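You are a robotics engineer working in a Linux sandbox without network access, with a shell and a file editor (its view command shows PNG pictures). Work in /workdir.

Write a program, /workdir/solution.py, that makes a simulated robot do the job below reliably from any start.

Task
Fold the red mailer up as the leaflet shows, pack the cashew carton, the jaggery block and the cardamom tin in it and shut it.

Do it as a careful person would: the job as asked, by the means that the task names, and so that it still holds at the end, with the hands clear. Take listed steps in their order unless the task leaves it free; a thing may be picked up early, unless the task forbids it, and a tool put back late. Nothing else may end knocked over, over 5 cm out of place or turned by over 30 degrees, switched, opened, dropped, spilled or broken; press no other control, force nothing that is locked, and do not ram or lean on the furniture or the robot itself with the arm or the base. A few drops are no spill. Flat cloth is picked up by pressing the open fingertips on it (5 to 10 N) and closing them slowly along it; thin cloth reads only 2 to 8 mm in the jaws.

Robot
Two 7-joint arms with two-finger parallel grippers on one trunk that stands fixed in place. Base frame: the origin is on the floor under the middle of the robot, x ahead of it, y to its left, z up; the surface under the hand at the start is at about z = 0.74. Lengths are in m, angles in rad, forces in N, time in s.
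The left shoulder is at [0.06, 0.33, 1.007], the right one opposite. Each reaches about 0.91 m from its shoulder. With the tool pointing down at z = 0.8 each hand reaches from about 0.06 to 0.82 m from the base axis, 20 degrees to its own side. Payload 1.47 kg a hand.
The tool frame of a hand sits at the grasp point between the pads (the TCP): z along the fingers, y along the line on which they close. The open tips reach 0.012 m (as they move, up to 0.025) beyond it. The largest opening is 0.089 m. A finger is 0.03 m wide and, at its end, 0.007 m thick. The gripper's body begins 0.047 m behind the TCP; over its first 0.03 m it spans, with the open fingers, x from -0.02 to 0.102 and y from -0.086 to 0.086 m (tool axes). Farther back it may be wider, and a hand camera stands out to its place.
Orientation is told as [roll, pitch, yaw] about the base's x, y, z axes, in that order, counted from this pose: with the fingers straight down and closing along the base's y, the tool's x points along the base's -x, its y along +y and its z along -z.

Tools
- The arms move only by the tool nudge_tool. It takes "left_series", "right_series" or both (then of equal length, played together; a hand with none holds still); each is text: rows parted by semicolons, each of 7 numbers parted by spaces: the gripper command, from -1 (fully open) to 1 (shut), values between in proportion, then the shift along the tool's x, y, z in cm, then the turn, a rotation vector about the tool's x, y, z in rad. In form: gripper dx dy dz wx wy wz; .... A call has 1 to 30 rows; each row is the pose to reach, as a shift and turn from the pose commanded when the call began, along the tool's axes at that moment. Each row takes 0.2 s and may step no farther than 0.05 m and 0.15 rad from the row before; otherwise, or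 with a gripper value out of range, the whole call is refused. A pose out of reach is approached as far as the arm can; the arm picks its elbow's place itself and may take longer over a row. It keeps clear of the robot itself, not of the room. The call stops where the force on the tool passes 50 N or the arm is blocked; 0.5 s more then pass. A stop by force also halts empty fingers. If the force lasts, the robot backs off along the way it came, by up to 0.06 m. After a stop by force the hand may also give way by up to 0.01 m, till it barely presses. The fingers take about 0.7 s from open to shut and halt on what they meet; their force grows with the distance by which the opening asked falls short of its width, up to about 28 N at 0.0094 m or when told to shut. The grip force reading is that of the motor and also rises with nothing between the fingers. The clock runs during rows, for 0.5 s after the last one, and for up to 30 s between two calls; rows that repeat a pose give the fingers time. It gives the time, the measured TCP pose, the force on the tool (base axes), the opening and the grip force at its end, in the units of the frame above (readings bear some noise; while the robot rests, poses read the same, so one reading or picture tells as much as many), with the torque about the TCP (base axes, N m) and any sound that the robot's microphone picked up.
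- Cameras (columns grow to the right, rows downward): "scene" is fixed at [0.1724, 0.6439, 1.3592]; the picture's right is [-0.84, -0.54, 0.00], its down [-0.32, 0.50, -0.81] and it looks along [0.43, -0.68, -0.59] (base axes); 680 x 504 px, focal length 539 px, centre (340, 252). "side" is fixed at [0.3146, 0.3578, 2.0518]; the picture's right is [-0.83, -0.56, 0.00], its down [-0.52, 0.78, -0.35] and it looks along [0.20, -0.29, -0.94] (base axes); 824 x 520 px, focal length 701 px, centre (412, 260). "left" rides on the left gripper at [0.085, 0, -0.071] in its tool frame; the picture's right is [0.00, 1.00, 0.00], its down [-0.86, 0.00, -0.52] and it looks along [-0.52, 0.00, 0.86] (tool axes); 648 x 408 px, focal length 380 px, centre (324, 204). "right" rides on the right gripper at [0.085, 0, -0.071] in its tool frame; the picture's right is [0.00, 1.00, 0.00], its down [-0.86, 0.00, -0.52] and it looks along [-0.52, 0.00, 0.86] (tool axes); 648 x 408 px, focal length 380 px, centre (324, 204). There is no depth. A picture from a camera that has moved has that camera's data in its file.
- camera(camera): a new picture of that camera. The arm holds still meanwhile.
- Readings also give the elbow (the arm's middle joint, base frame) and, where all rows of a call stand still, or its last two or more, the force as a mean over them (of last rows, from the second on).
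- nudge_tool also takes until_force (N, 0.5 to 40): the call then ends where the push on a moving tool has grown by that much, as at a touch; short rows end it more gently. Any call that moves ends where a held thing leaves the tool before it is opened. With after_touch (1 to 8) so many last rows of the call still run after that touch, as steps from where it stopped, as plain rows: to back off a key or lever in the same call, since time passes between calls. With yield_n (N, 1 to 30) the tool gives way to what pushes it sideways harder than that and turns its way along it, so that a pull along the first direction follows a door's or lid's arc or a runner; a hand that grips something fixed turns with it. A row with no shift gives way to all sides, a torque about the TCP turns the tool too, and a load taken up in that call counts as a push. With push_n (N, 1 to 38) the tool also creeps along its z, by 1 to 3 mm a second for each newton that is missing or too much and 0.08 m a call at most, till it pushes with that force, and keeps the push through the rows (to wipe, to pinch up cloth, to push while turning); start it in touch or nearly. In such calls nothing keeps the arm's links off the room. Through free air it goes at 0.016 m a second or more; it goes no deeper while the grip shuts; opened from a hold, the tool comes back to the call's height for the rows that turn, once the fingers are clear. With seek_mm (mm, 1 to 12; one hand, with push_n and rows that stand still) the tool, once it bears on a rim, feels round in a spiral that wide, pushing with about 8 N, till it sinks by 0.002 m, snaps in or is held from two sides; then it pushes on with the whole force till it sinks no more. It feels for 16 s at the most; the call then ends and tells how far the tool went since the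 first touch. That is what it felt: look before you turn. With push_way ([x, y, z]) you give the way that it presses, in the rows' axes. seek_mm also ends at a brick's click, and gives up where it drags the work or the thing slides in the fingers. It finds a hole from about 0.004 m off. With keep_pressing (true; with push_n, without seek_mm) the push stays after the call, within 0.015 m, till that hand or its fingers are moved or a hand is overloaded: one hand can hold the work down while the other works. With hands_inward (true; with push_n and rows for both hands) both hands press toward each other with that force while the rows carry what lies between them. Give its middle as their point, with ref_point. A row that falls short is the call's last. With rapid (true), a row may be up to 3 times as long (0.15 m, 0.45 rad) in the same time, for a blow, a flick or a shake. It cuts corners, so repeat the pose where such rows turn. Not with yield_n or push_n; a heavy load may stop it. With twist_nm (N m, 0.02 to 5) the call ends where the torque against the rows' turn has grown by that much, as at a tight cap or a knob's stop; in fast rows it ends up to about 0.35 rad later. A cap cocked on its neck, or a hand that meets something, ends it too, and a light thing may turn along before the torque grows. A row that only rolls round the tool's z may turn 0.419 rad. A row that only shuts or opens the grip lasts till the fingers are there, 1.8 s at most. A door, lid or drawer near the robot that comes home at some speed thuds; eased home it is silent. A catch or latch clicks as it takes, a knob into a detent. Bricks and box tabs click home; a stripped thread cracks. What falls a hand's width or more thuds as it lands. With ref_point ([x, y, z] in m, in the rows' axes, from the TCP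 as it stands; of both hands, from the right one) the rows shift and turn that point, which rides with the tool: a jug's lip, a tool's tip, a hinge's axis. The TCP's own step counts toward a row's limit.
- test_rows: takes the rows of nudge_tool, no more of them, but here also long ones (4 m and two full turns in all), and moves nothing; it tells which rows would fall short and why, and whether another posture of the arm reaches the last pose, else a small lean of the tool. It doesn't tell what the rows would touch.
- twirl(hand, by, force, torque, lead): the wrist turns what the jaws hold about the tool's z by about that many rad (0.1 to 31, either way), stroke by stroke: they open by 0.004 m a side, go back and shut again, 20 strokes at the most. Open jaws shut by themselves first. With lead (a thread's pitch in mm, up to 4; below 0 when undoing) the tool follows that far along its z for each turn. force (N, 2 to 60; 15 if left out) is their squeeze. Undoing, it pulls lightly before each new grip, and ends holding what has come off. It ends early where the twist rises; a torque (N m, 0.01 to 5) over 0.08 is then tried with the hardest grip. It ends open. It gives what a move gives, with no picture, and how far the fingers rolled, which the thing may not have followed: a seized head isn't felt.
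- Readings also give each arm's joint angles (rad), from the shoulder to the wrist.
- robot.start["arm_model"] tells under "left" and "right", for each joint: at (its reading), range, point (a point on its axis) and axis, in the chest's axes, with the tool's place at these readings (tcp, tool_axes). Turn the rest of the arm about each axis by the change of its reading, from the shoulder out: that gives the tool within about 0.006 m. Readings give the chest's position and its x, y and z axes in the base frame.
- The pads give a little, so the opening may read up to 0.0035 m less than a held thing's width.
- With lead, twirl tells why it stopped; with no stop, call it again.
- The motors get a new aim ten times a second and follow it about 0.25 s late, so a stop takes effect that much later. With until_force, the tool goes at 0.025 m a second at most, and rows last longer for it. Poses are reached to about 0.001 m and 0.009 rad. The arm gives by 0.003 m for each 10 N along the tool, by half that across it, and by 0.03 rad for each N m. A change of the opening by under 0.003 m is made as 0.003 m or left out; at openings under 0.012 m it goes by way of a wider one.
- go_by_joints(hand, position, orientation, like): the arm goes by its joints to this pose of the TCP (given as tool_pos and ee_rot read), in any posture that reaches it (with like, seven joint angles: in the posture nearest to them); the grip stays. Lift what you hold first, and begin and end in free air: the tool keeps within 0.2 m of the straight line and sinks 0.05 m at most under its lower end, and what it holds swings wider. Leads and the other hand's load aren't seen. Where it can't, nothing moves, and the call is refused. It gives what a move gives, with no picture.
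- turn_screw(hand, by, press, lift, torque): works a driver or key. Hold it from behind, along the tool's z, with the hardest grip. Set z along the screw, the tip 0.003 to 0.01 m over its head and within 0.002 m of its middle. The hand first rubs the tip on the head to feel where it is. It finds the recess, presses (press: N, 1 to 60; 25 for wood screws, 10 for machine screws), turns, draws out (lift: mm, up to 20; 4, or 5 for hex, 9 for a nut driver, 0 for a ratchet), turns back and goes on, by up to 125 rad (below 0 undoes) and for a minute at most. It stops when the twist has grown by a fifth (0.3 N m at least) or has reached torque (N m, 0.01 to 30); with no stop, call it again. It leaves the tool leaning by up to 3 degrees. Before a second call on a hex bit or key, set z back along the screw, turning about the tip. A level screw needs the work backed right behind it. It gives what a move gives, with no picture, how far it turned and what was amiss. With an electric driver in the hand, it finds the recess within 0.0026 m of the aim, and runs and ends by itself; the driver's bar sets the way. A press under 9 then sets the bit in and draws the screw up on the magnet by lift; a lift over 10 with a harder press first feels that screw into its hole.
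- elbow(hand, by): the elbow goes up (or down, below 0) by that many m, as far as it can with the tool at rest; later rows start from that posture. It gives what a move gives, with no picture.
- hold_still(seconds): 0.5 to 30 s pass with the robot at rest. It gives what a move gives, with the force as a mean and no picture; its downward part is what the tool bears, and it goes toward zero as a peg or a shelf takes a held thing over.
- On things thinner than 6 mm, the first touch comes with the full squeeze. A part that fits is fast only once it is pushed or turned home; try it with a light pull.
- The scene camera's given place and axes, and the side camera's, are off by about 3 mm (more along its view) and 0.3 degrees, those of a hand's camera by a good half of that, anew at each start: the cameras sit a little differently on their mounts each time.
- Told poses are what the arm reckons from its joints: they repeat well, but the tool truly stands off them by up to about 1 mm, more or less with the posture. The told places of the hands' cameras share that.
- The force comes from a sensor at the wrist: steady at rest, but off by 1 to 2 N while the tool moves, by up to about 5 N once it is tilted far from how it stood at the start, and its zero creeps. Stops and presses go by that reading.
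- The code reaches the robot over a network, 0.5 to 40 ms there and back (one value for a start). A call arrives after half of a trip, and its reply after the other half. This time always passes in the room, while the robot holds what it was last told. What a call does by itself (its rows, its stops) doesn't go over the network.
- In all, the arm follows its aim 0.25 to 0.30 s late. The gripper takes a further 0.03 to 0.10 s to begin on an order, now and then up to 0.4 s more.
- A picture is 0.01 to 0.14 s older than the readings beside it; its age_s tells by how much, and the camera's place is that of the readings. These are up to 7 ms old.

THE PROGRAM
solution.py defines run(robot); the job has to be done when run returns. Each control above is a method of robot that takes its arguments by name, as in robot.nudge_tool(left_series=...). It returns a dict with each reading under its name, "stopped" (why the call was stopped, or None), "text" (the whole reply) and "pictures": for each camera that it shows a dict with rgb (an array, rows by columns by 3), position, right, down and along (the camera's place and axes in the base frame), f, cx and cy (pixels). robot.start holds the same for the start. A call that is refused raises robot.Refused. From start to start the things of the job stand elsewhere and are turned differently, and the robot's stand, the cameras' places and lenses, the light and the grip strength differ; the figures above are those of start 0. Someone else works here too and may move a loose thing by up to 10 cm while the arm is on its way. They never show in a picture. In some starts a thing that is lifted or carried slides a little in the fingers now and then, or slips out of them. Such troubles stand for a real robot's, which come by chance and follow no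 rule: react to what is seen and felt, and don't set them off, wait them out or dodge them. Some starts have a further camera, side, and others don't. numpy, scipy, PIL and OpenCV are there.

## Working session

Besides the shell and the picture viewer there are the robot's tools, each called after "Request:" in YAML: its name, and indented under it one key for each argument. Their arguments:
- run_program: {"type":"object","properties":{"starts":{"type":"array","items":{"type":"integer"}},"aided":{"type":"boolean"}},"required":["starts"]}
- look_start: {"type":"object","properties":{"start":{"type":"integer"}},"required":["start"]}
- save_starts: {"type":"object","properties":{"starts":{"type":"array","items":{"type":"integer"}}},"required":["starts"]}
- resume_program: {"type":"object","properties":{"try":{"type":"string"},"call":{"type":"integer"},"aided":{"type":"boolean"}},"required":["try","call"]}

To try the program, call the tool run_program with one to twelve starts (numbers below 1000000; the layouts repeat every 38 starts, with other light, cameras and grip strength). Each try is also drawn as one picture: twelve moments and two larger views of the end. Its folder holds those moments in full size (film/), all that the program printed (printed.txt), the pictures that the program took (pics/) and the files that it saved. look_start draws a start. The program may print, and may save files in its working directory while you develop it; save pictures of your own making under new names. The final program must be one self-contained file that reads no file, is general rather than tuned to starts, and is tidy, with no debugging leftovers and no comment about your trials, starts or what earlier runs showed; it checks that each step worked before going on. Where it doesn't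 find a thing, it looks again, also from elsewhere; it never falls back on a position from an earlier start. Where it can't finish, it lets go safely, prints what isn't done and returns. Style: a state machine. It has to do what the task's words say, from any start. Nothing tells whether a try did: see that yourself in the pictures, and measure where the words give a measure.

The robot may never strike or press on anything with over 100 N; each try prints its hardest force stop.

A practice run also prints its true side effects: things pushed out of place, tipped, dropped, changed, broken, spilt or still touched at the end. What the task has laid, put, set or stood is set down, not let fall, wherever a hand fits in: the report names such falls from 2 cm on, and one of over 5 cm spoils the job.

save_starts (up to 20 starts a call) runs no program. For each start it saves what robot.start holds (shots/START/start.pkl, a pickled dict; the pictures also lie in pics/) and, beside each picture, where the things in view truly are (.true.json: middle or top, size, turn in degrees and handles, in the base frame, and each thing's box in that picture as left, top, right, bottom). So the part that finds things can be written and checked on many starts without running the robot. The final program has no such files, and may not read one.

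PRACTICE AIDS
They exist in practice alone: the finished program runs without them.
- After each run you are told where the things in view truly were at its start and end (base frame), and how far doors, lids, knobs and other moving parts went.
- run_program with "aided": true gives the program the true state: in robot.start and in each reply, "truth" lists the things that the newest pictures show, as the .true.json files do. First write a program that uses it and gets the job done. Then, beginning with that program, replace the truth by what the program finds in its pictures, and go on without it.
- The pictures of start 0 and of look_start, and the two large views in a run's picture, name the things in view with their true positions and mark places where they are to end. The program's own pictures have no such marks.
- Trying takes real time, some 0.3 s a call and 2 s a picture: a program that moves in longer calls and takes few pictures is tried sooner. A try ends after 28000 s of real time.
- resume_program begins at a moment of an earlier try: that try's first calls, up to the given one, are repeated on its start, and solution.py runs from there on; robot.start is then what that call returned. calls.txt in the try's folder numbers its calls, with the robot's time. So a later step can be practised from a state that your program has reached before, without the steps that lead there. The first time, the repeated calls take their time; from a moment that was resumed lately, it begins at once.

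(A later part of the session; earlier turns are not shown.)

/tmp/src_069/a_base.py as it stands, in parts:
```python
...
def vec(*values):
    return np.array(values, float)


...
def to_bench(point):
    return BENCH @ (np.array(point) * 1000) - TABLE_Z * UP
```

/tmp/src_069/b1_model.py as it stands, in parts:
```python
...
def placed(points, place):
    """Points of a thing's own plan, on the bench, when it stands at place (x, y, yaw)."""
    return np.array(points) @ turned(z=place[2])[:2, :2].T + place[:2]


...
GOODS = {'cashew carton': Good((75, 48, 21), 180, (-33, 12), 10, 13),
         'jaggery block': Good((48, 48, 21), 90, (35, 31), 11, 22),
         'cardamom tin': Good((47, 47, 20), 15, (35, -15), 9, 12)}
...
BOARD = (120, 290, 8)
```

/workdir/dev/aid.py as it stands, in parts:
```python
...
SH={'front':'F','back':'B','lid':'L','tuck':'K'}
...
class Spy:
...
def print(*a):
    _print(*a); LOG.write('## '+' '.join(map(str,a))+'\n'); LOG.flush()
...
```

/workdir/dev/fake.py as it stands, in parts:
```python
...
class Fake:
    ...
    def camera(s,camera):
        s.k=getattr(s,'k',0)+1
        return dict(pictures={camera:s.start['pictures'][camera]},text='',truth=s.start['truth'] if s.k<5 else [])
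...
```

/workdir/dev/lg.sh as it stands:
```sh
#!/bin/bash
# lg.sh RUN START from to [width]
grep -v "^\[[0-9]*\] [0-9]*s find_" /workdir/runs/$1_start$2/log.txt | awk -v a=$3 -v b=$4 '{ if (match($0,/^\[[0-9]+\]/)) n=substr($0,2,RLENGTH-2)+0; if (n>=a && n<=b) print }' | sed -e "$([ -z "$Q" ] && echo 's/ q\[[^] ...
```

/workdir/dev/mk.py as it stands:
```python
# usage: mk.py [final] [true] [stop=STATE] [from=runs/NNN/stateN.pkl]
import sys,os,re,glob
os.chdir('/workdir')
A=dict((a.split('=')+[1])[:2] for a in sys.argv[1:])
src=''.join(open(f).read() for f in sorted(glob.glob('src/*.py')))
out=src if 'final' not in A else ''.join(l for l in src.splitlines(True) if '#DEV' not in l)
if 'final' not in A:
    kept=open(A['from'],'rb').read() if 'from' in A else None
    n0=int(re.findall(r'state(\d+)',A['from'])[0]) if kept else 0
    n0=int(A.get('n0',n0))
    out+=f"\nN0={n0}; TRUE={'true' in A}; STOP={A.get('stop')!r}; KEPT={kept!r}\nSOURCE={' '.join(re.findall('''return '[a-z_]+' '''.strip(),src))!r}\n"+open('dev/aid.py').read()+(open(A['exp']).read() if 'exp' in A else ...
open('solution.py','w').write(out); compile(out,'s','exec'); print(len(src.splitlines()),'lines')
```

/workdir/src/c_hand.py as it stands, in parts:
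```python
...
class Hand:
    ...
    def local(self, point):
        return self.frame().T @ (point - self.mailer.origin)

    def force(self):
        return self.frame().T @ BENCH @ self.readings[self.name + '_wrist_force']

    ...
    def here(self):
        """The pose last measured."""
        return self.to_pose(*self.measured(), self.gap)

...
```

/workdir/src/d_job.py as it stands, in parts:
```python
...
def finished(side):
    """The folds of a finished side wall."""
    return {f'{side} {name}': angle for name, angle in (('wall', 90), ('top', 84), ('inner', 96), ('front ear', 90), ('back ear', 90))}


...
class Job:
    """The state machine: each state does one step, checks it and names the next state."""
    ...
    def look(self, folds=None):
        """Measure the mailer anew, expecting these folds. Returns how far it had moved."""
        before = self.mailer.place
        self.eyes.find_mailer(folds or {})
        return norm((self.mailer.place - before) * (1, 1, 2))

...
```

View /tmp/m.png

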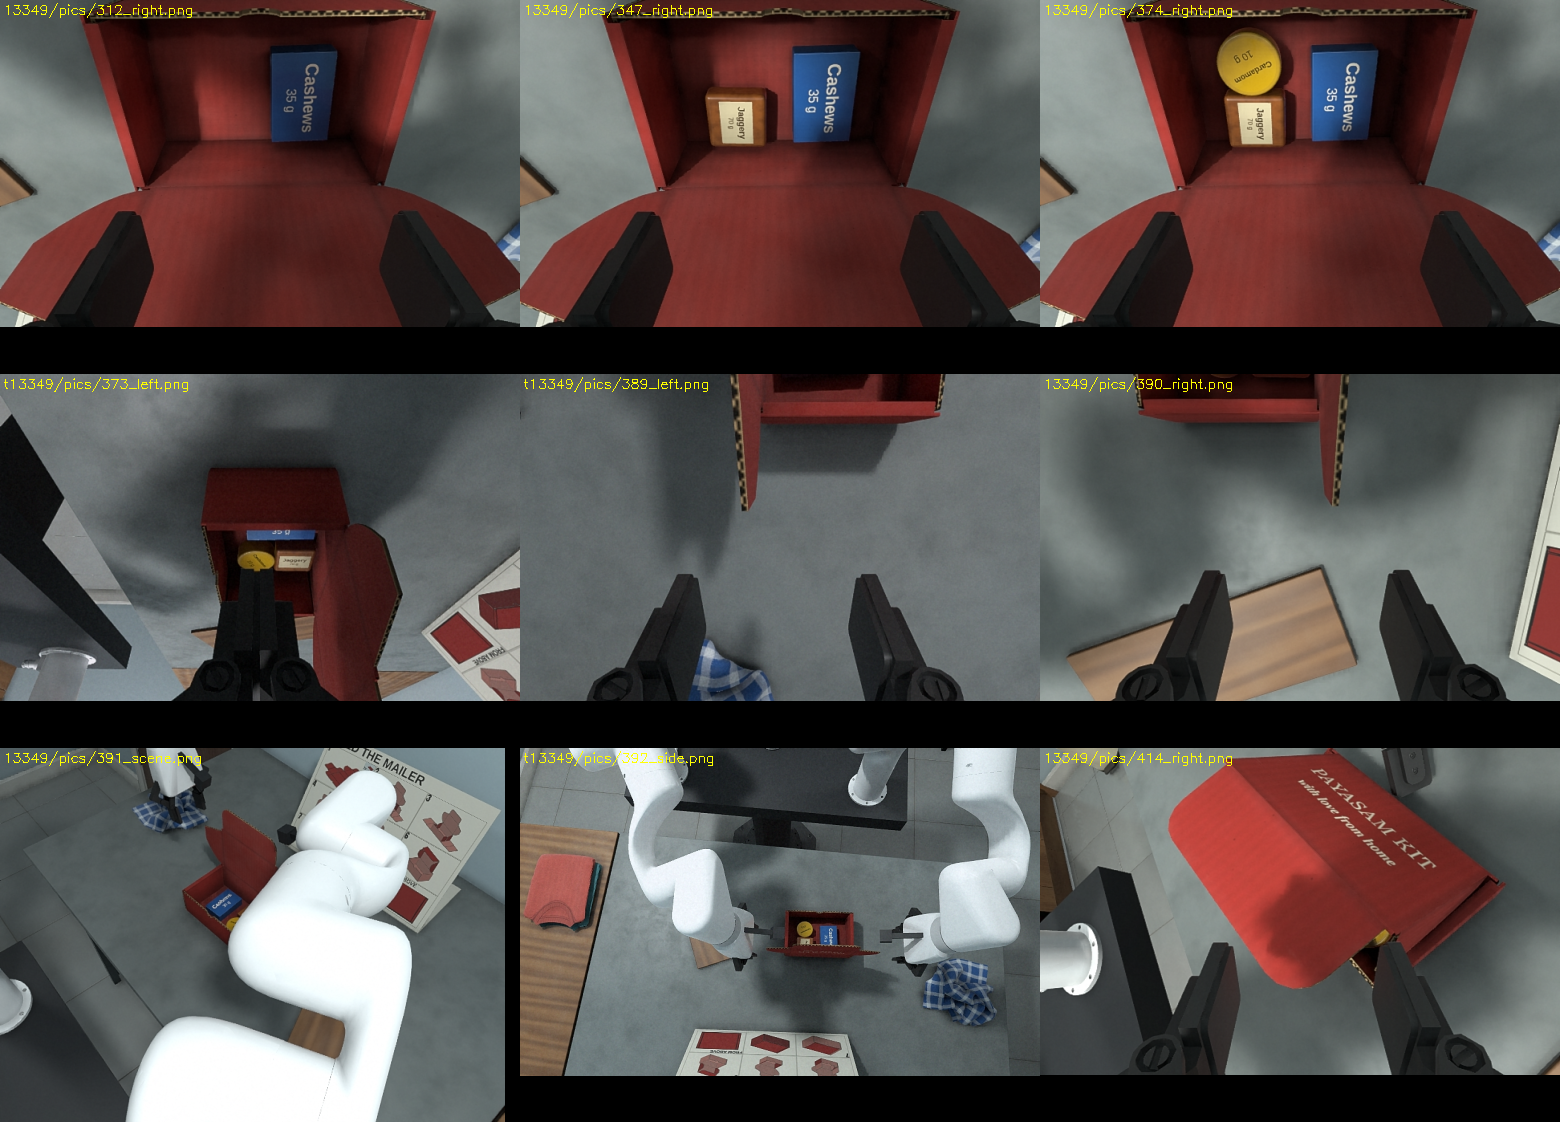

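```bash
cd /workdir && cat dev/aid.py; sed -n 1,86p src/b1_model.py
```

```text
# ======== development only
import pickle, sys
np.set_printoptions(precision=2,suppress=True,linewidth=200)
TN={'front':'front wall','back':'back wall','lid':'lid','tuck':'tuck flap'}
SH={'front':'F','back':'B','lid':'L','tuck':'K'}
for sd in ('left','right'):
    for a,b,c in (('front ear','front ear','fe'),('back ear','back ear','be'),('wall','outer wall','O'),('top','wall top','T'),('inner','inner wall','I'),('wing','lid wing','W')):
        TN[f'{sd} {a}']=f'{sd} {b}'; SH[f'{sd} {a}']=sd[0]+c
LOG=open('log.txt','w')
class Spy:
    def __init__(s,robot):
        s.r=robot; s.start=dict(robot.start); s.Refused=robot.Refused; s.n=N0; s.T={}; s.now=robot.start.get('time_s') or 0; s.note(robot.start); s.job=None; s.said={}; s.A={}; s.P=None
        if 'left_tool_pos' not in s.start: s.start.update(s.hold_still(seconds=0.5))
    def note(s,rep):
        s.now=rep.get('time_s') or s.now
        for x in rep.get('truth') or []: s.T[x['name']]=dict(x,t=s.n)
    def __getattr__(s,k):
        f=getattr(s.r,k)
        def g(**kw):
            s.n+=1; rep=f(**kw); s.note(rep)
            if s.job is None: return rep
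            fr=sys._getframe(1); where=[]
            while fr:
                if fr.f_code.co_name not in ('run','move','drive','<module>','shift','<lambda>','g') and fr.f_code.co_filename==g.__code__.co_filename: where.append(f'{fr.f_code.co_name}')
                fr=fr.f_back
            o=f'[{s.n}] {s.now:.0f}s '+'<'.join(where[:2])+' '
            p=s.place(); s.P=s.P if p is None else p; s.A.update(s.angles())
            if k=='camera':
                pic=dict(rep['pictures'][kw['camera']]); del pic['rgb']
                pickle.dump(dict(pic=pic,cam=kw['camera'],place=s.P,folds=dict(s.A),T=dict(s.T),where=where,belief=(s.job.mailer.place,dict(s.job.mailer.folds)),look=getattr(s,'look_id',None) if 'look_id' in s.__dict__ else None),open(f'cam{s.n:04d}.pkl','wb')); o+=kw['camera']+' '
            else:
                s.job.left.readings.update(rep)
                for h in s.job.hands:
                    if h.name+'_series' in kw or kw.get('hand')==h.name:
                        g0=h.gap; h.gap=h.opening(); q=h.here(); h.gap=g0
                        o+=f"{h.name[0]}{np.round(q[:3],1)}{np.round(q[3:6]).astype(int)} F{np.round(h.force(),1)} w{h.opening():.1f} q{np.round(h.readings[h.name+'_joint angles'],1)} "
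                extra=[l for l in rep['text'].split('\n') if not l.startswith(('left_','right_','left joints allow','right joints allow','time_s','chest','stops so far'))]
                o+=' '.join('TOUCH' if 'as much as was asked' in e else 'LEFTTOOL' if 'left the tool' in e else '!!'+e[:200] for e in extra)+' '
            if p is not None:
                d=turned(z=s.job.mailer.yaw).T@(p-s.job.mailer.place); o+=f"m{np.round(d).astype(int)} "
                if s.fresh('red mailer') and s.T['red mailer']['tilt']: o+=f"tilt{s.T['red mailer']['tilt']} "
            for n in GOODS:
                if s.fresh(n) and s.P is not None:
                    q=turned(z=s.P[2]).T@(to_bench(s.T[n]['centre'])-vec(*s.P[:2],0))
                    if norm(q[:2])<110 and q[2]<60 and norm(q-s.said.get(n,0))>1.5: o+=f"{n[:3]}{np.round(q).astype(int)}{(s.T[n]['yaw']+135-s.P[2])%90-45:.0f} "; s.said[n]=q
            for n,a in s.A.items():
                if abs(a-s.said.get(n,0))>=2.5: o+=f"{SH[n]}={a:.0f} "; s.said[n]=a
            LOG.write(' '.join(o.split()).replace('[ ','[').replace(' ]',']')+'\n'); LOG.flush()
            return rep
        return g
    def fresh(s,n): return n in s.T and s.T[n]['t']>=s.n
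    def place(s):
        T=s.T
        L={'red mailer right outer wall':(93.3,0),'red mailer left outer wall':(-93.3,0),'red mailer front wall':(0,-59),'red mailer back wall':(0,59),'red mailer':(0,0)}
        ns=[n for n in L if s.fresh(n)]
        if len(ns)<2: return None
        A=np.array([L[n] for n in ns]); B=np.array([to_bench(T[n].get('pivot',T[n]['centre']))[:2] for n in ns])
        A0=A-A.mean(0);B0=B-B.mean(0)
        yaw=np.degrees(np.arctan2((A0[:,0]*B0[:,1]-A0[:,1]*B0[:,0]).sum(),(A0*B0).sum()))
        return vec(*(B.mean(0)-turned(z=yaw)[:2,:2]@A.mean(0)),yaw)
    def angles(s):
        A={n:s.T['red mailer '+t]['now'] for n,t in TN.items() if s.fresh('red mailer '+t)}
        if s.P is None: return A
        def loc(n): return turned(z=s.P[2]).T@(to_bench(s.T['red mailer '+TN[n]]['pivot'])-vec(*s.P[:2],0))
        for n,kids,ax,sg,h in (('back',('lid','left back ear','right back ear'),1,1,59),('front',('left front ear','right front ear'),1,-1,59),('left wall',('left top',),0,-1,93.3),('right wall',('right top',),0,1,93.3)):
            for k in kids:
                if n not in A and k in A: q=loc(k); A[n]=np.degrees(np.arctan2(q[2]-1.4,sg*q[ax]-h))
        return A
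_print=print
def print(*a):
    _print(*a); LOG.write('## '+' '.join(map(str,a))+'\n'); LOG.flush()
def run(robot):
    spy=Spy(robot); job=Job(spy); spy.job=job
    E=job.eyes; fm,fg,vw=E.find_mailer,E.find_good,E.views
    def views(*a):
        spy.look_id=(spy.n,); return vw(*a)
    def find_mailer(folds,*a):
        n=spy.look_id[0] if a else spy.n; M=job.mailer; b=M.place.copy()
        pickle.dump(dict(folds=dict(folds),args=a[1:],belief=(b,dict(M.folds)),mounts=E.mounts,certainty=E.certainty),open(f'look{n:04d}.pkl','wb'))
        try: fm(folds,*a)
        finally:
            o=f"  look{n} s{E.score:.0f} at{np.round(M.place).astype(int)} d{np.round(turned(z=M.yaw).T@(M.place-b),1)} "+' '.join(f"{SH.get(k,'b')}{M.folds[k]:.0f}"+(f"/{spy.A[k]:.0f}" if k in spy.A and abs(spy.A[k]-M.folds[k])>3 else '') for k in dict.fromkeys(('front','back','lid',*folds)))
            if spy.P is not None: o+=f" e{np.round(turned(z=M.yaw).T@(M.place-spy.P),1)}"
            LOG.write('  '+' '.join(o.split())+'\n')
    def find_good(name,near,views):
        p=fg(name,near,views); t=spy.T.get(name)
        o=f"good{spy.look_id[0]} {name[:3]} "+('None' if p is None else f"{np.round(job.right.local(p[:3]),1)} {p[3]-job.mailer.yaw:.0f}"+(f" e{np.round(p[:3]-to_bench(t['centre']),1)}" if t else ''))
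        LOG.write('  '+' '.join(o.split())+'\n'); return p
    E.views,E.find_mailer,E.find_good=views,find_mailer,find_good
    def wrap(name):
        f=getattr(job,name)
        def g():
            LOG.write(f'## >> {name} [{spy.n}] {spy.now:.0f}s\n')
            keep={h.name:{k:v for k,v in vars(h).items() if k not in('robot','mailer','readings')} for h in job.hands}
            keep.update(state=name,mailer=vars(job.mailer),job={k:v for k,v in vars(job).items() if k not in ('robot','mailer','eyes','hands','left','right') and not callable(v)},eyes={k:v for k,v in vars(job.eyes).items() if k not in('robot','mailer','edges') and not callable(v)},A=spy.A)
            pickle.dump(keep,open(f'state{spy.n}.pkl','wb'))
            if name==STOP: return 'done'
            return f()
        setattr(job,name,g)
    for name in STATES: wrap(name)
    state='survey'
    if KEPT:
        keep=pickle.loads(KEPT); state=keep['state']; vars(job.mailer).update(keep['mailer']); vars(job).update(keep['job']); vars(job.eyes).update(keep['eyes']); spy.A=keep['A']; spy.said=dict(spy.A)
        for h in job.hands: vars(h).update(keep[h.name])
    job.run(state)
    if spy.A: print('end',' '.join(f'{SH[n]}={a:.0f}' for n,a in spy.A.items()))


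# ---------------------------------------------------------------- the mailer

HALF_DEPTH = 59.0  # from the middle of the base to the front and back creases
WALL = 68.0  # from a wall's foot to its top
SIDE = 90.0  # the middle of a finished side wall
STRIP = 93.3  # the foot of an outer side wall
LID, LID_SIDE = 115.2, 82.2

Panel = namedtuple('Panel', 'parent hinge way outline')  # way: where it extends from its crease


def both_sides(half):
    return half + [(-x, y) for x, y in half[::-1]]


def both_ends(half):
    return half + [(x, -y) for x, y in half[::-1]]


def blank():
    """The panels of the flat mailer, parents first."""
    panels = {
        'base': Panel(None, (0, 59), (0, -1), both_sides([(93.3, -59), (93.3, 59)])),
        'front': Panel('base', (0, -59), (0, -1), both_sides([(90, -59), (90, -127), (12, -127), (3.5, -116.5)])),
        'back': Panel('base', (0, 59), (0, 1), both_sides([(90, 59), (90, 127)])),
        'lid': Panel('back', (0, 127), (0, 1), both_sides([(82.2, 127), (82.2, 242.2)])),
        'tuck': Panel('lid', (0, 242.2), (0, 1), both_sides([(77.5, 242.2), (77.5, 284), (71.6, 298.1), (57.5, 304)]))}
    ear = [(90, 62.5), (145, 62.5), (145, 110), (120, 123), (90, 124)]
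    for side, sign in (('right', 1), ('left', -1)):
        for name, parent, hinge, outline in (
                ('front ear', 'front', 90, [(x, -y) for x, y in ear]),
                ('back ear', 'back', 90, ear),
                ('wing', 'lid', 82.2, [(82.2, 129.5), (100, 135), (120, 149), (141, 177), (141, 213), (82.2, 234.5)]),
                ('wall', 'base', 93.3, both_ends([(93.3, 60.5), (161.3, 60.5)])),
                ('top', f'{side} wall', 161.3, both_ends([(161.3, 57), (168.1, 57)])),
                ('inner', f'{side} top', 168.1, both_ends([(168.1, 56), (235, 54)]))):
            panels[f'{side} {name}'] = Panel(parent, (sign * hinge, 0), (sign, 0), [(sign * x, y) for x, y in outline])
    return panels


PANELS = blank()


def along_outline(corners, spacing):
    corners = np.array(corners, float)
    return np.vstack([steps(a, b, spacing) for a, b in zip(corners, np.roll(corners, -1, 0))])


def placed(points, place):
    """Points of a thing's own plan, on the bench, when it stands at place (x, y, yaw)."""
    return np.array(points) @ turned(z=place[2])[:2, :2].T + place[:2]


class Mailer:
    """Where the mailer is believed to stand and how far its creases are folded."""

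    def __init__(self):
        self.place = vec(0, 0, 0)
        self.folds = dict.fromkeys(PANELS, 0.0)

    @property
    def origin(self):
        return vec(*self.place[:2], 0)

    @property
    def yaw(self):
        return self.place[2]


def on_lid(tilt, along, inward=0.0):
    """The y and z of a point of the lid when it has come down by `tilt` from upright."""
    return (HALF_DEPTH - along * sin(tilt) - inward * cos(tilt),
            WALL + CARD / 2 + along * cos(tilt) - inward * sin(tilt))


def on_tuck(tilt, fold, along, outward=0.0):
    """The same for a point of the tuck flap."""
    y, z = on_lid(tilt, LID)
    return (y - along * sin(tilt + fold) + outward * cos(tilt + fold),
            z + along * cos(tilt + fold) + outward * sin(tilt + fold))


# ---------------------------------------------------------------- the goods
```

```bash
cd /workdir && cat > dev/exp_truth.py <<'E'

_run=Job.run
def _from_truth(self,state):
    spy=self.robot
    for c in ('left','right','scene'): spy.camera(camera=c)
    self.mailer.place=spy.P.copy()
    self.mailer.folds.update({**finished('left'),**finished('right'),'front':90,'back':90}); self.mailer.folds.update(spy.A)
    self.packed=list(GOODS)
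    b=spy.T['goods board']; corners=np.array([(-1,-1),(1,-1),(1,1),(-1,1)])*BOARD[:2]/2
    self.board=np.float32(placed(corners,vec(*to_bench(b['centre'])[:2],b['yaw']+90)))
    self.look()
    return _run(self,BEGIN)
Job.run=_from_truth
E
(cat dev/exp_truth.py; echo "BEGIN='shut_lid'") > /tmp/e1.py; python3 dev/mk.py n0=382 exp=/tmp/e1.py
```

```text
1541 lines
```

Request:
resume_program:
  try: "071_start13349"
  call: 382
  aided: true

```text
start 13349: the program ran to its end; ended at 733 s after 19 calls; force stops 0; side effects: none; picture: runs/072_start13349/film.png
truly, at the start (base frame, m): red mailer middle [0.511, 0.171, 0.741], turned -104.0 degrees; cashew carton middle [0.538, -0.137, 0.758], turned -69.0 degrees; red mailer inside top [0.514, 0.17, 0.743], turned -104.0 degrees; jaggery block middle [0.451, -0.176, 0.758], turned -62.0 degrees; cardamom tin middle [0.625, -0.098, 0.758], turned -66.0 degrees; goods board middle [0.538, -0.137, 0.744], turned -66.0 degrees; red mailer left front ear middle [0.45, 0.306, 0.741], turned to -0.0 degrees (shut 90.0, open 0.0); red mailer front wall middle [0.421, 0.193, 0.741], turned to 0.0 degrees (shut 90.0, open 0.0); red mailer left outer wall middle [0.542, 0.294, 0.741], turned to -0.0 degrees (shut 90.0, open 0.0); red mailer left wall top middle [0.551, 0.331, 0.741], turned to 0.0 degrees (shut 90.0, open 0.0); red mailer right inner wall middle [0.461, -0.025, 0.741], turned to 0.0 degrees (shut 90.0, open 0.0); red mailer left inner wall middle [0.56, 0.366, 0.741], turned to 0.0 degrees (shut 90.0, open 0.0); red mailer right front ear middle [0.393, 0.08, 0.741], turned to -0.0 degrees (shut 90.0, open 0.0); red mailer left back ear middle [0.628, 0.261, 0.741], turned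 to 0.0 degrees (shut 90.0, open 0.0); red mailer right wall top middle [0.47, 0.011, 0.741], turned to 0.0 degrees (shut 90.0, open 0.0); red mailer back wall middle [0.601, 0.148, 0.741], turned to -0.0 degrees (shut 90.0, open 0.0)
truly, at the end (base frame, m): red mailer middle [0.555, 0.199, 0.741], turned -87.0 degrees; red mailer left wall top middle [0.55, 0.289, 0.81], turned to 87.4 degrees (shut 90.0, open 0.0); red mailer left lid wing middle [0.551, 0.281, 0.782], turned to 89.1 degrees (shut 90.0, open 0.0); red mailer left outer wall middle [0.55, 0.292, 0.776], turned to 89.6 degrees (shut 90.0, open 0.0); red mailer left inner wall middle [0.55, 0.285, 0.776], turned to 91.9 degrees (shut 90.0, open 0.0); red mailer right wall top middle [0.559, 0.108, 0.81], turned to 84.5 degrees (shut 90.0, open 0.0); red mailer lid middle [0.555, 0.199, 0.807], turned to 91.2 degrees (shut 90.0, open 0.0); red mailer right front ear middle [0.526, 0.107, 0.775], turned to 89.5 degrees (shut 90.0, open 0.0); red mailer right lid wing middle [0.56, 0.116, 0.782], turned to 89.1 degrees (shut 90.0, open 0.0); red mailer right inner wall middle [0.559, 0.112, 0.777], turned to 94.9 degrees (shut 90.0, open 0.0); red mailer right outer wall middle [0.56, 0.105, 0.776], turned to 89.6 degrees (shut 90.0, open 0.0); red mailer tuck flap middle [0.498, 0.196, 0.774], turned to 88.5 degrees (shut 90.0, open 0.0); red mailer front wall middle [0.495, 0.195, 0.775], turned to 89.2 degrees (shut 90.0, open 0.0); red mailer back wall middle [0.613, 0.202, 0.776], turned to 91.1 degrees (shut 90.0, open 0.0); goods board middle [0.538, -0.137, 0.744], turned -66.0 degrees; blue napkin middle [0.692, 0.619, 0.754], its own corners [[0.714, 0.65, 0.741], [0.767, 0.598, 0.742],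 [0.74, 0.567, 0.749], [0.6, 0.702, 0.741]], 33% lying open
truly, parts that move: red mailer left front ear turns from 90 (shut) to 0 (open) degrees: -0 at the start, -6.4 to 153.4 on the way, 89.5 at the end; red mailer front wall turns from 90 (shut) to 0 (open) degrees: 0 at the start, 0 to 138 on the way, 89.2 at the end; red mailer left outer wall turns from 90 (shut) to 0 (open) degrees: -0 at the start, -0 to 90.5 on the way, 89.6 at the end; red mailer left wall top turns from 90 (shut) to 0 (open) degrees: 0 at the start, -2.8 to 88.7 on the way, 87.4 at the end; red mailer right inner wall turns from 90 (shut) to 0 (open) degrees: 0 at the start, 0 to 137.4 on the way, 94.9 at the end; red mailer left inner wall turns from 90 (shut) to 0 (open) degrees: 0 at the start, 0 to 140.1 on the way, 91.9 at the end; red mailer right front ear turns from 90 (shut) to 0 (open) degrees: -0 at the start, -6.4 to 151.8 on the way, 89.5 at the end; red mailer left back ear turns from 90 (shut) to 0 (open) degrees: 0 at the start, 0 to 146.8 on the way, 89.5 at the end
The mailer is folded, packed and shut.
end B=91 L=91 lbe=90 lO=90 lT=87 lI=92 lW=89 rbe=90 rT=84 rI=95 rW=89 rO=90 F=89 K=88 rfe=90
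```

```bash
cd /workdir && Q=1 dev/lg.sh 072 13349 0 999 300 | grep -v "views<views"; cat > /tmp/e2.py <<'E'

def run(robot):
    spy=Spy(robot); job=Job(spy); spy.job=job
    print(robot.start['text'][:1500])
    for c in ('left','right','scene','side'): spy.camera(camera=c)
    job.mailer.place=spy.P.copy()
    print('place',spy.P,{SH[n]:round(a) for n,a in spy.A.items()})
    for h in job.hands: print(h.name,h.here(),h.force())
    for n in GOODS:
        if n in spy.T: print(n,job.right.local(to_bench(spy.T[n]['centre'])))
E
python3 dev/mk.py n0=386 exp=/tmp/e2.py
```

```text
[383] 710s _from_truth left m[-201 566 4] cas[-33 5 13]2 jag[36 28 13]-1 car[36 -22 13]27 B=91 L=37 lbe=90 lO=90 lT=88 lI=92 lW=88 rbe=90 rT=84 rI=95 rW=88 rO=89
[384] 710s _from_truth right m[-201 566 4]
[385] 710s _from_truth scene m[-201 566 4] F=90 K=55
  look385 s185 at[-203 568 4] d[-1.8 2.1 -0.1] F92 B90 L38 e[-1.8 2.1 -0.1]
## >> shut_lid [389] 710s
[390] 715s back_up_mailer<shut_lid l[0.2 74.7 44.5][180 42 20] F[-0.3 -0.1 0.] w0.0 q[-0.2 0.9 0.1 1.2 0.6 1.4 -0.2] m[2 -2 0]
[391] 716s shut_lid<_from_truth r[14.2 -20.2 205.8][90 25 0] F[-0.2 -1.2 0.5] w55.0 q[1.1 0.7 -0.6 1.2 0.8 1.1 -1.3] m[2 -2 0]
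[392] 720s shut_lid<_from_truth r[12.9 -19.8 116.9][90 25 -12] F[0.3 -2.6 1.7] w48.0 q[1.2 0.7 -0.6 1.6 0.9 0.7 -1.5] LEFTTOOL m[1 0 0] L=50 K=112
[393] 722s shut_lid<_from_truth r[13. -28.2 101.4][90 25 -6] F[0.3 -4.1 6.9] w47.7 q[1.2 0.7 -0.5 1.5 0.9 0.8 -1.4] m[1 0 0] L=66 K=105
[394] 724s shut_lid<_from_truth r[14.7 -51.7 91.3][90 25 12] F[-0. -0.1 1.5] w43.5 q[1. 0.9 -0.4 1.2 0.9 1.2 -1.4] m[3 -11 -1] L=82 K=96
[395] 728s touch<shut_lid r[12.8 -47.3 71.1][90 25 11] F[0.3 3.7 12.1] w45.4 q[1. 0.9 -0.4 1.2 0.9 1.1 -1.4] m[3 -12 -1] L=91 K=88
[396] 729s shut_lid<_from_truth r[13.9 -51.9 145.4][90 25 12] F[-0.2 -0.6 0.9] w42.9 q[1. 0.8 -0.5 1.2 0.9 1.3 -1.3] m[3 -13 -1]
[397] 733s shut_lid<_from_truth l[125.5 -14.3 150.2][270 25 0] F[0.2 0. 0.1] w0.0 q[-0. 0.2 -0.2 2.1 0.5 1.1 1.2] r[99.6 -69.6 200.2][0 0 -8] F[0.6 -1.3 -0.3] w0.0 q[1.2 0.5 -0.5 1.5 0.2 1.1 -2.5] m[3 -13 -1]
  look397 s248 at[-199 555 3] d[ 3.1 -13. -0.7] F89 B91 L89 e[-0.5 -0.1 0.1]
## The mailer is folded, packed and shut.
## end B=91 L=91 lbe=90 lO=90 lT=87 lI=92 lW=89 rbe=90 rT=84 rI=95 rW=89 rO=90 F=89 K=88 rfe=90
1541 lines
```

Request:
resume_program:
  try: "071_start13349"
  call: 386
  aided: true

```text
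start 13349: the program ran to its end; ended at 725 s after 4 calls; force stops 0; side effects: parcel lid is still touched; picture: runs/073_start13349/film.png
truly, at the start (base frame, m): red mailer middle [0.511, 0.171, 0.741], turned -104.0 degrees; cashew carton middle [0.538, -0.137, 0.758], turned -69.0 degrees; red mailer inside top [0.514, 0.17, 0.743], turned -104.0 degrees; jaggery block middle [0.451, -0.176, 0.758], turned -62.0 degrees; cardamom tin middle [0.625, -0.098, 0.758], turned -66.0 degrees; goods board middle [0.538, -0.137, 0.744], turned -66.0 degrees; red mailer left front ear middle [0.45, 0.306, 0.741], turned to -0.0 degrees (shut 90.0, open 0.0); red mailer front wall middle [0.421, 0.193, 0.741], turned to 0.0 degrees (shut 90.0, open 0.0); red mailer left outer wall middle [0.542, 0.294, 0.741], turned to -0.0 degrees (shut 90.0, open 0.0); red mailer left wall top middle [0.551, 0.331, 0.741], turned to 0.0 degrees (shut 90.0, open 0.0); red mailer right inner wall middle [0.461, -0.025, 0.741], turned to 0.0 degrees (shut 90.0, open 0.0); red mailer left inner wall middle [0.56, 0.366, 0.741], turned to 0.0 degrees (shut 90.0, open 0.0); red mailer right front ear middle [0.393, 0.08, 0.741], turned to -0.0 degrees (shut 90.0, open 0.0); red mailer left back ear middle [0.628, 0.261, 0.741], turned to 0.0 degrees (shut 90.0, open 0.0); red mailer right wall top middle [0.47, 0.011, 0.741], turned to 0.0 degrees (shut 90.0, open 0.0); red mailer back wall middle [0.601, 0.148, 0.741], turned to -0.0 degrees (shut 90.0, open 0.0)
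truly, at the end (base frame, m): red mailer middle [0.552, 0.196, 0.741], turned -84.0 degrees; red mailer back wall middle [0.61, 0.203, 0.776], turned to 91.1 degrees (shut 90.0, open 0.0); red mailer right wall top middle [0.561, 0.107, 0.81], turned to 84.5 degrees (shut 90.0, open 0.0); red mailer right lid wing middle [0.558, 0.114, 0.791], turned to 89.0 degrees (shut 90.0, open 0.0); red mailer lid middle [0.553, 0.196, 0.817], turned to 81.8 degrees (shut 90.0, open 0.0); red mailer tuck flap middle [0.496, 0.19, 0.793], turned to 96.9 degrees (shut 90.0, open 0.0); red mailer right outer wall middle [0.562, 0.103, 0.776], turned to 89.6 degrees (shut 90.0, open 0.0); red mailer right back ear middle [0.593, 0.11, 0.774], turned to 89.5 degrees (shut 90.0, open 0.0); red mailer left inner wall middle [0.543, 0.282, 0.776], turned to 92.0 degrees (shut 90.0, open 0.0); red mailer left wall top middle [0.543, 0.286, 0.81], turned to 87.4 degrees (shut 90.0, open 0.0); goods board middle [0.538, -0.137, 0.744], turned -66.0 degrees; mailer leaflet middle [0.94, 0.102, 0.873], turned -86.0 degrees; blue napkin middle [0.692, 0.619, 0.754], its own corners [[0.714, 0.65, 0.741], [0.767, 0.598, 0.742], [0.74, 0.567, 0.749], [0.6, 0.702, 0.741]], 33% lying open
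truly, parts that move: red mailer left front ear turns from 90 (shut) to 0 (open) degrees: -0 at the start, -0 to -0 on the way, -0 at the end; red mailer front wall turns from 90 (shut) to 0 (open) degrees: 0 at the start, 0 to 89.5 on the way, 89.5 at the end; red mailer left outer wall turns from 90 (shut) to 0 (open) degrees: -0 at the start, -0 to 89.6 on the way, 89.6 at the end; red mailer left wall top turns from 90 (shut) to 0 (open) degrees: 0 at the start, 0 to 87.5 on the way, 87.4 at the end; red mailer right inner wall turns from 90 (shut) to 0 (open) degrees: 0 at the start, 0 to 94.9 on the way, 94.9 at the end; red mailer left inner wall turns from 90 (shut) to 0 (open) degrees: 0 at the start, 0 to 92 on the way, 92 at the end; red mailer right front ear turns from 90 (shut) to 0 (open) degrees: -0 at the start, -0 to -0 on the way, -0 at the end; red mailer left back ear turns from 90 (shut) to 0 (open) degrees: 0 at the start, 0 to 0 on the way, 0 at the end
time_s: 724.6
left_tool_pos: [0.6451, 0.209, 0.8016]
left_ee_rot: [0.761, -0.312, -3.023]
left_wrist_force: [-0.3, -0.1, 0.2]
left_torque: [0.01, -0.02, 0.03]
left_gripper_width: 0.0
left_grasp_force: 17.4
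left_joint angles: [-0.15, 0.805, 0.126, 1.492, 0.75, 1.206, -0.216]
left_elbow: [0.3048, 0.3608, 1.173]
right_tool_pos: [0.5299, 0.1388, 0.8517]
right_ee_rot: [-0.214, 0.436, -1.372]
right_wrist_force: [0.4, 0.6, 2.2]
right_torque: [-0.03, -0.2, 0.02]
right_gripper_width: 0.0429
right_grasp_force: 0.4
right_joint angles: [0.925, 0.869, -0.48, 1.218, 0.883, 1.307, -1.557]
right_elbow: [0.232, -0.142, 1.161]
right joints allow a turn about the tool's z of: [4.712, -1.571]
chest position: [-0.0002, -0.0001, 1.0071]
chest axes: [[1.0, 0.0, 0.0], [0.0, 1.0, 0.0], [0.0, 0.0, 1.0]]
stopped in row 6 (right hand): the held thing left the tool; the commanded pose is now the measured one
place [-196.47  552.1     6.17] {'F': 90, 'B': 91, 'L': 82, 'K': 97, 'lO': 89, 'lT': 87, 'lI': 92, 'rbe': 90, 'rO': 90, 'rT': 84, 'rI': 95, 'rW': 89}
left [-14.5   88.54  44.71 187.82  44.35  13.76   0.  ] [-0.07 -0.31  0.2 ]
right [ 45.69 -34.17  90.74  82.05  23.34  14.84  42.9 ] [-0.55  0.46  2.2 ]
```

```bash
cd /workdir && cp solution.py /tmp/dev_exp_build.py && python3 dev/mk.py final && cmp solution.py /tmp/final_070.py && echo same && cat dev/mk.py && wc -l src/*.py
```

```text
1541 lines
same
# usage: mk.py [final] [true] [stop=STATE] [from=runs/NNN/stateN.pkl]
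import sys,os,re,glob
os.chdir('/workdir')
A=dict((a.split('=')+[1])[:2] for a in sys.argv[1:])
src=''.join(open(f).read() for f in sorted(glob.glob('src/*.py')))
out=src if 'final' not in A else ''.join(l for l in src.splitlines(True) if '#DEV' not in l)
if 'final' not in A:
    kept=open(A['from'],'rb').read() if 'from' in A else None
    n0=int(re.findall(r'state(\d+)',A['from'])[0]) if kept else 0
    n0=int(A.get('n0',n0))
    out+=f"\nN0={n0}; TRUE={'true' in A}; STOP={A.get('stop')!r}; KEPT={kept!r}\nSOURCE={' '.join(re.findall('''return '[a-z_]+' '''.strip(),src))!r}\n"+open('dev/aid.py').read()+(open(A['exp']).read() if 'exp' in A else '')
open('solution.py','w').write(out); compile(out,'s','exec'); print(len(src.splitlines()),'lines')
   67 src/a_base.py
   93 src/b1_model.py
  337 src/b2_eyes.py
  276 src/c_hand.py
  768 src/d_job.py
 1541 total
```

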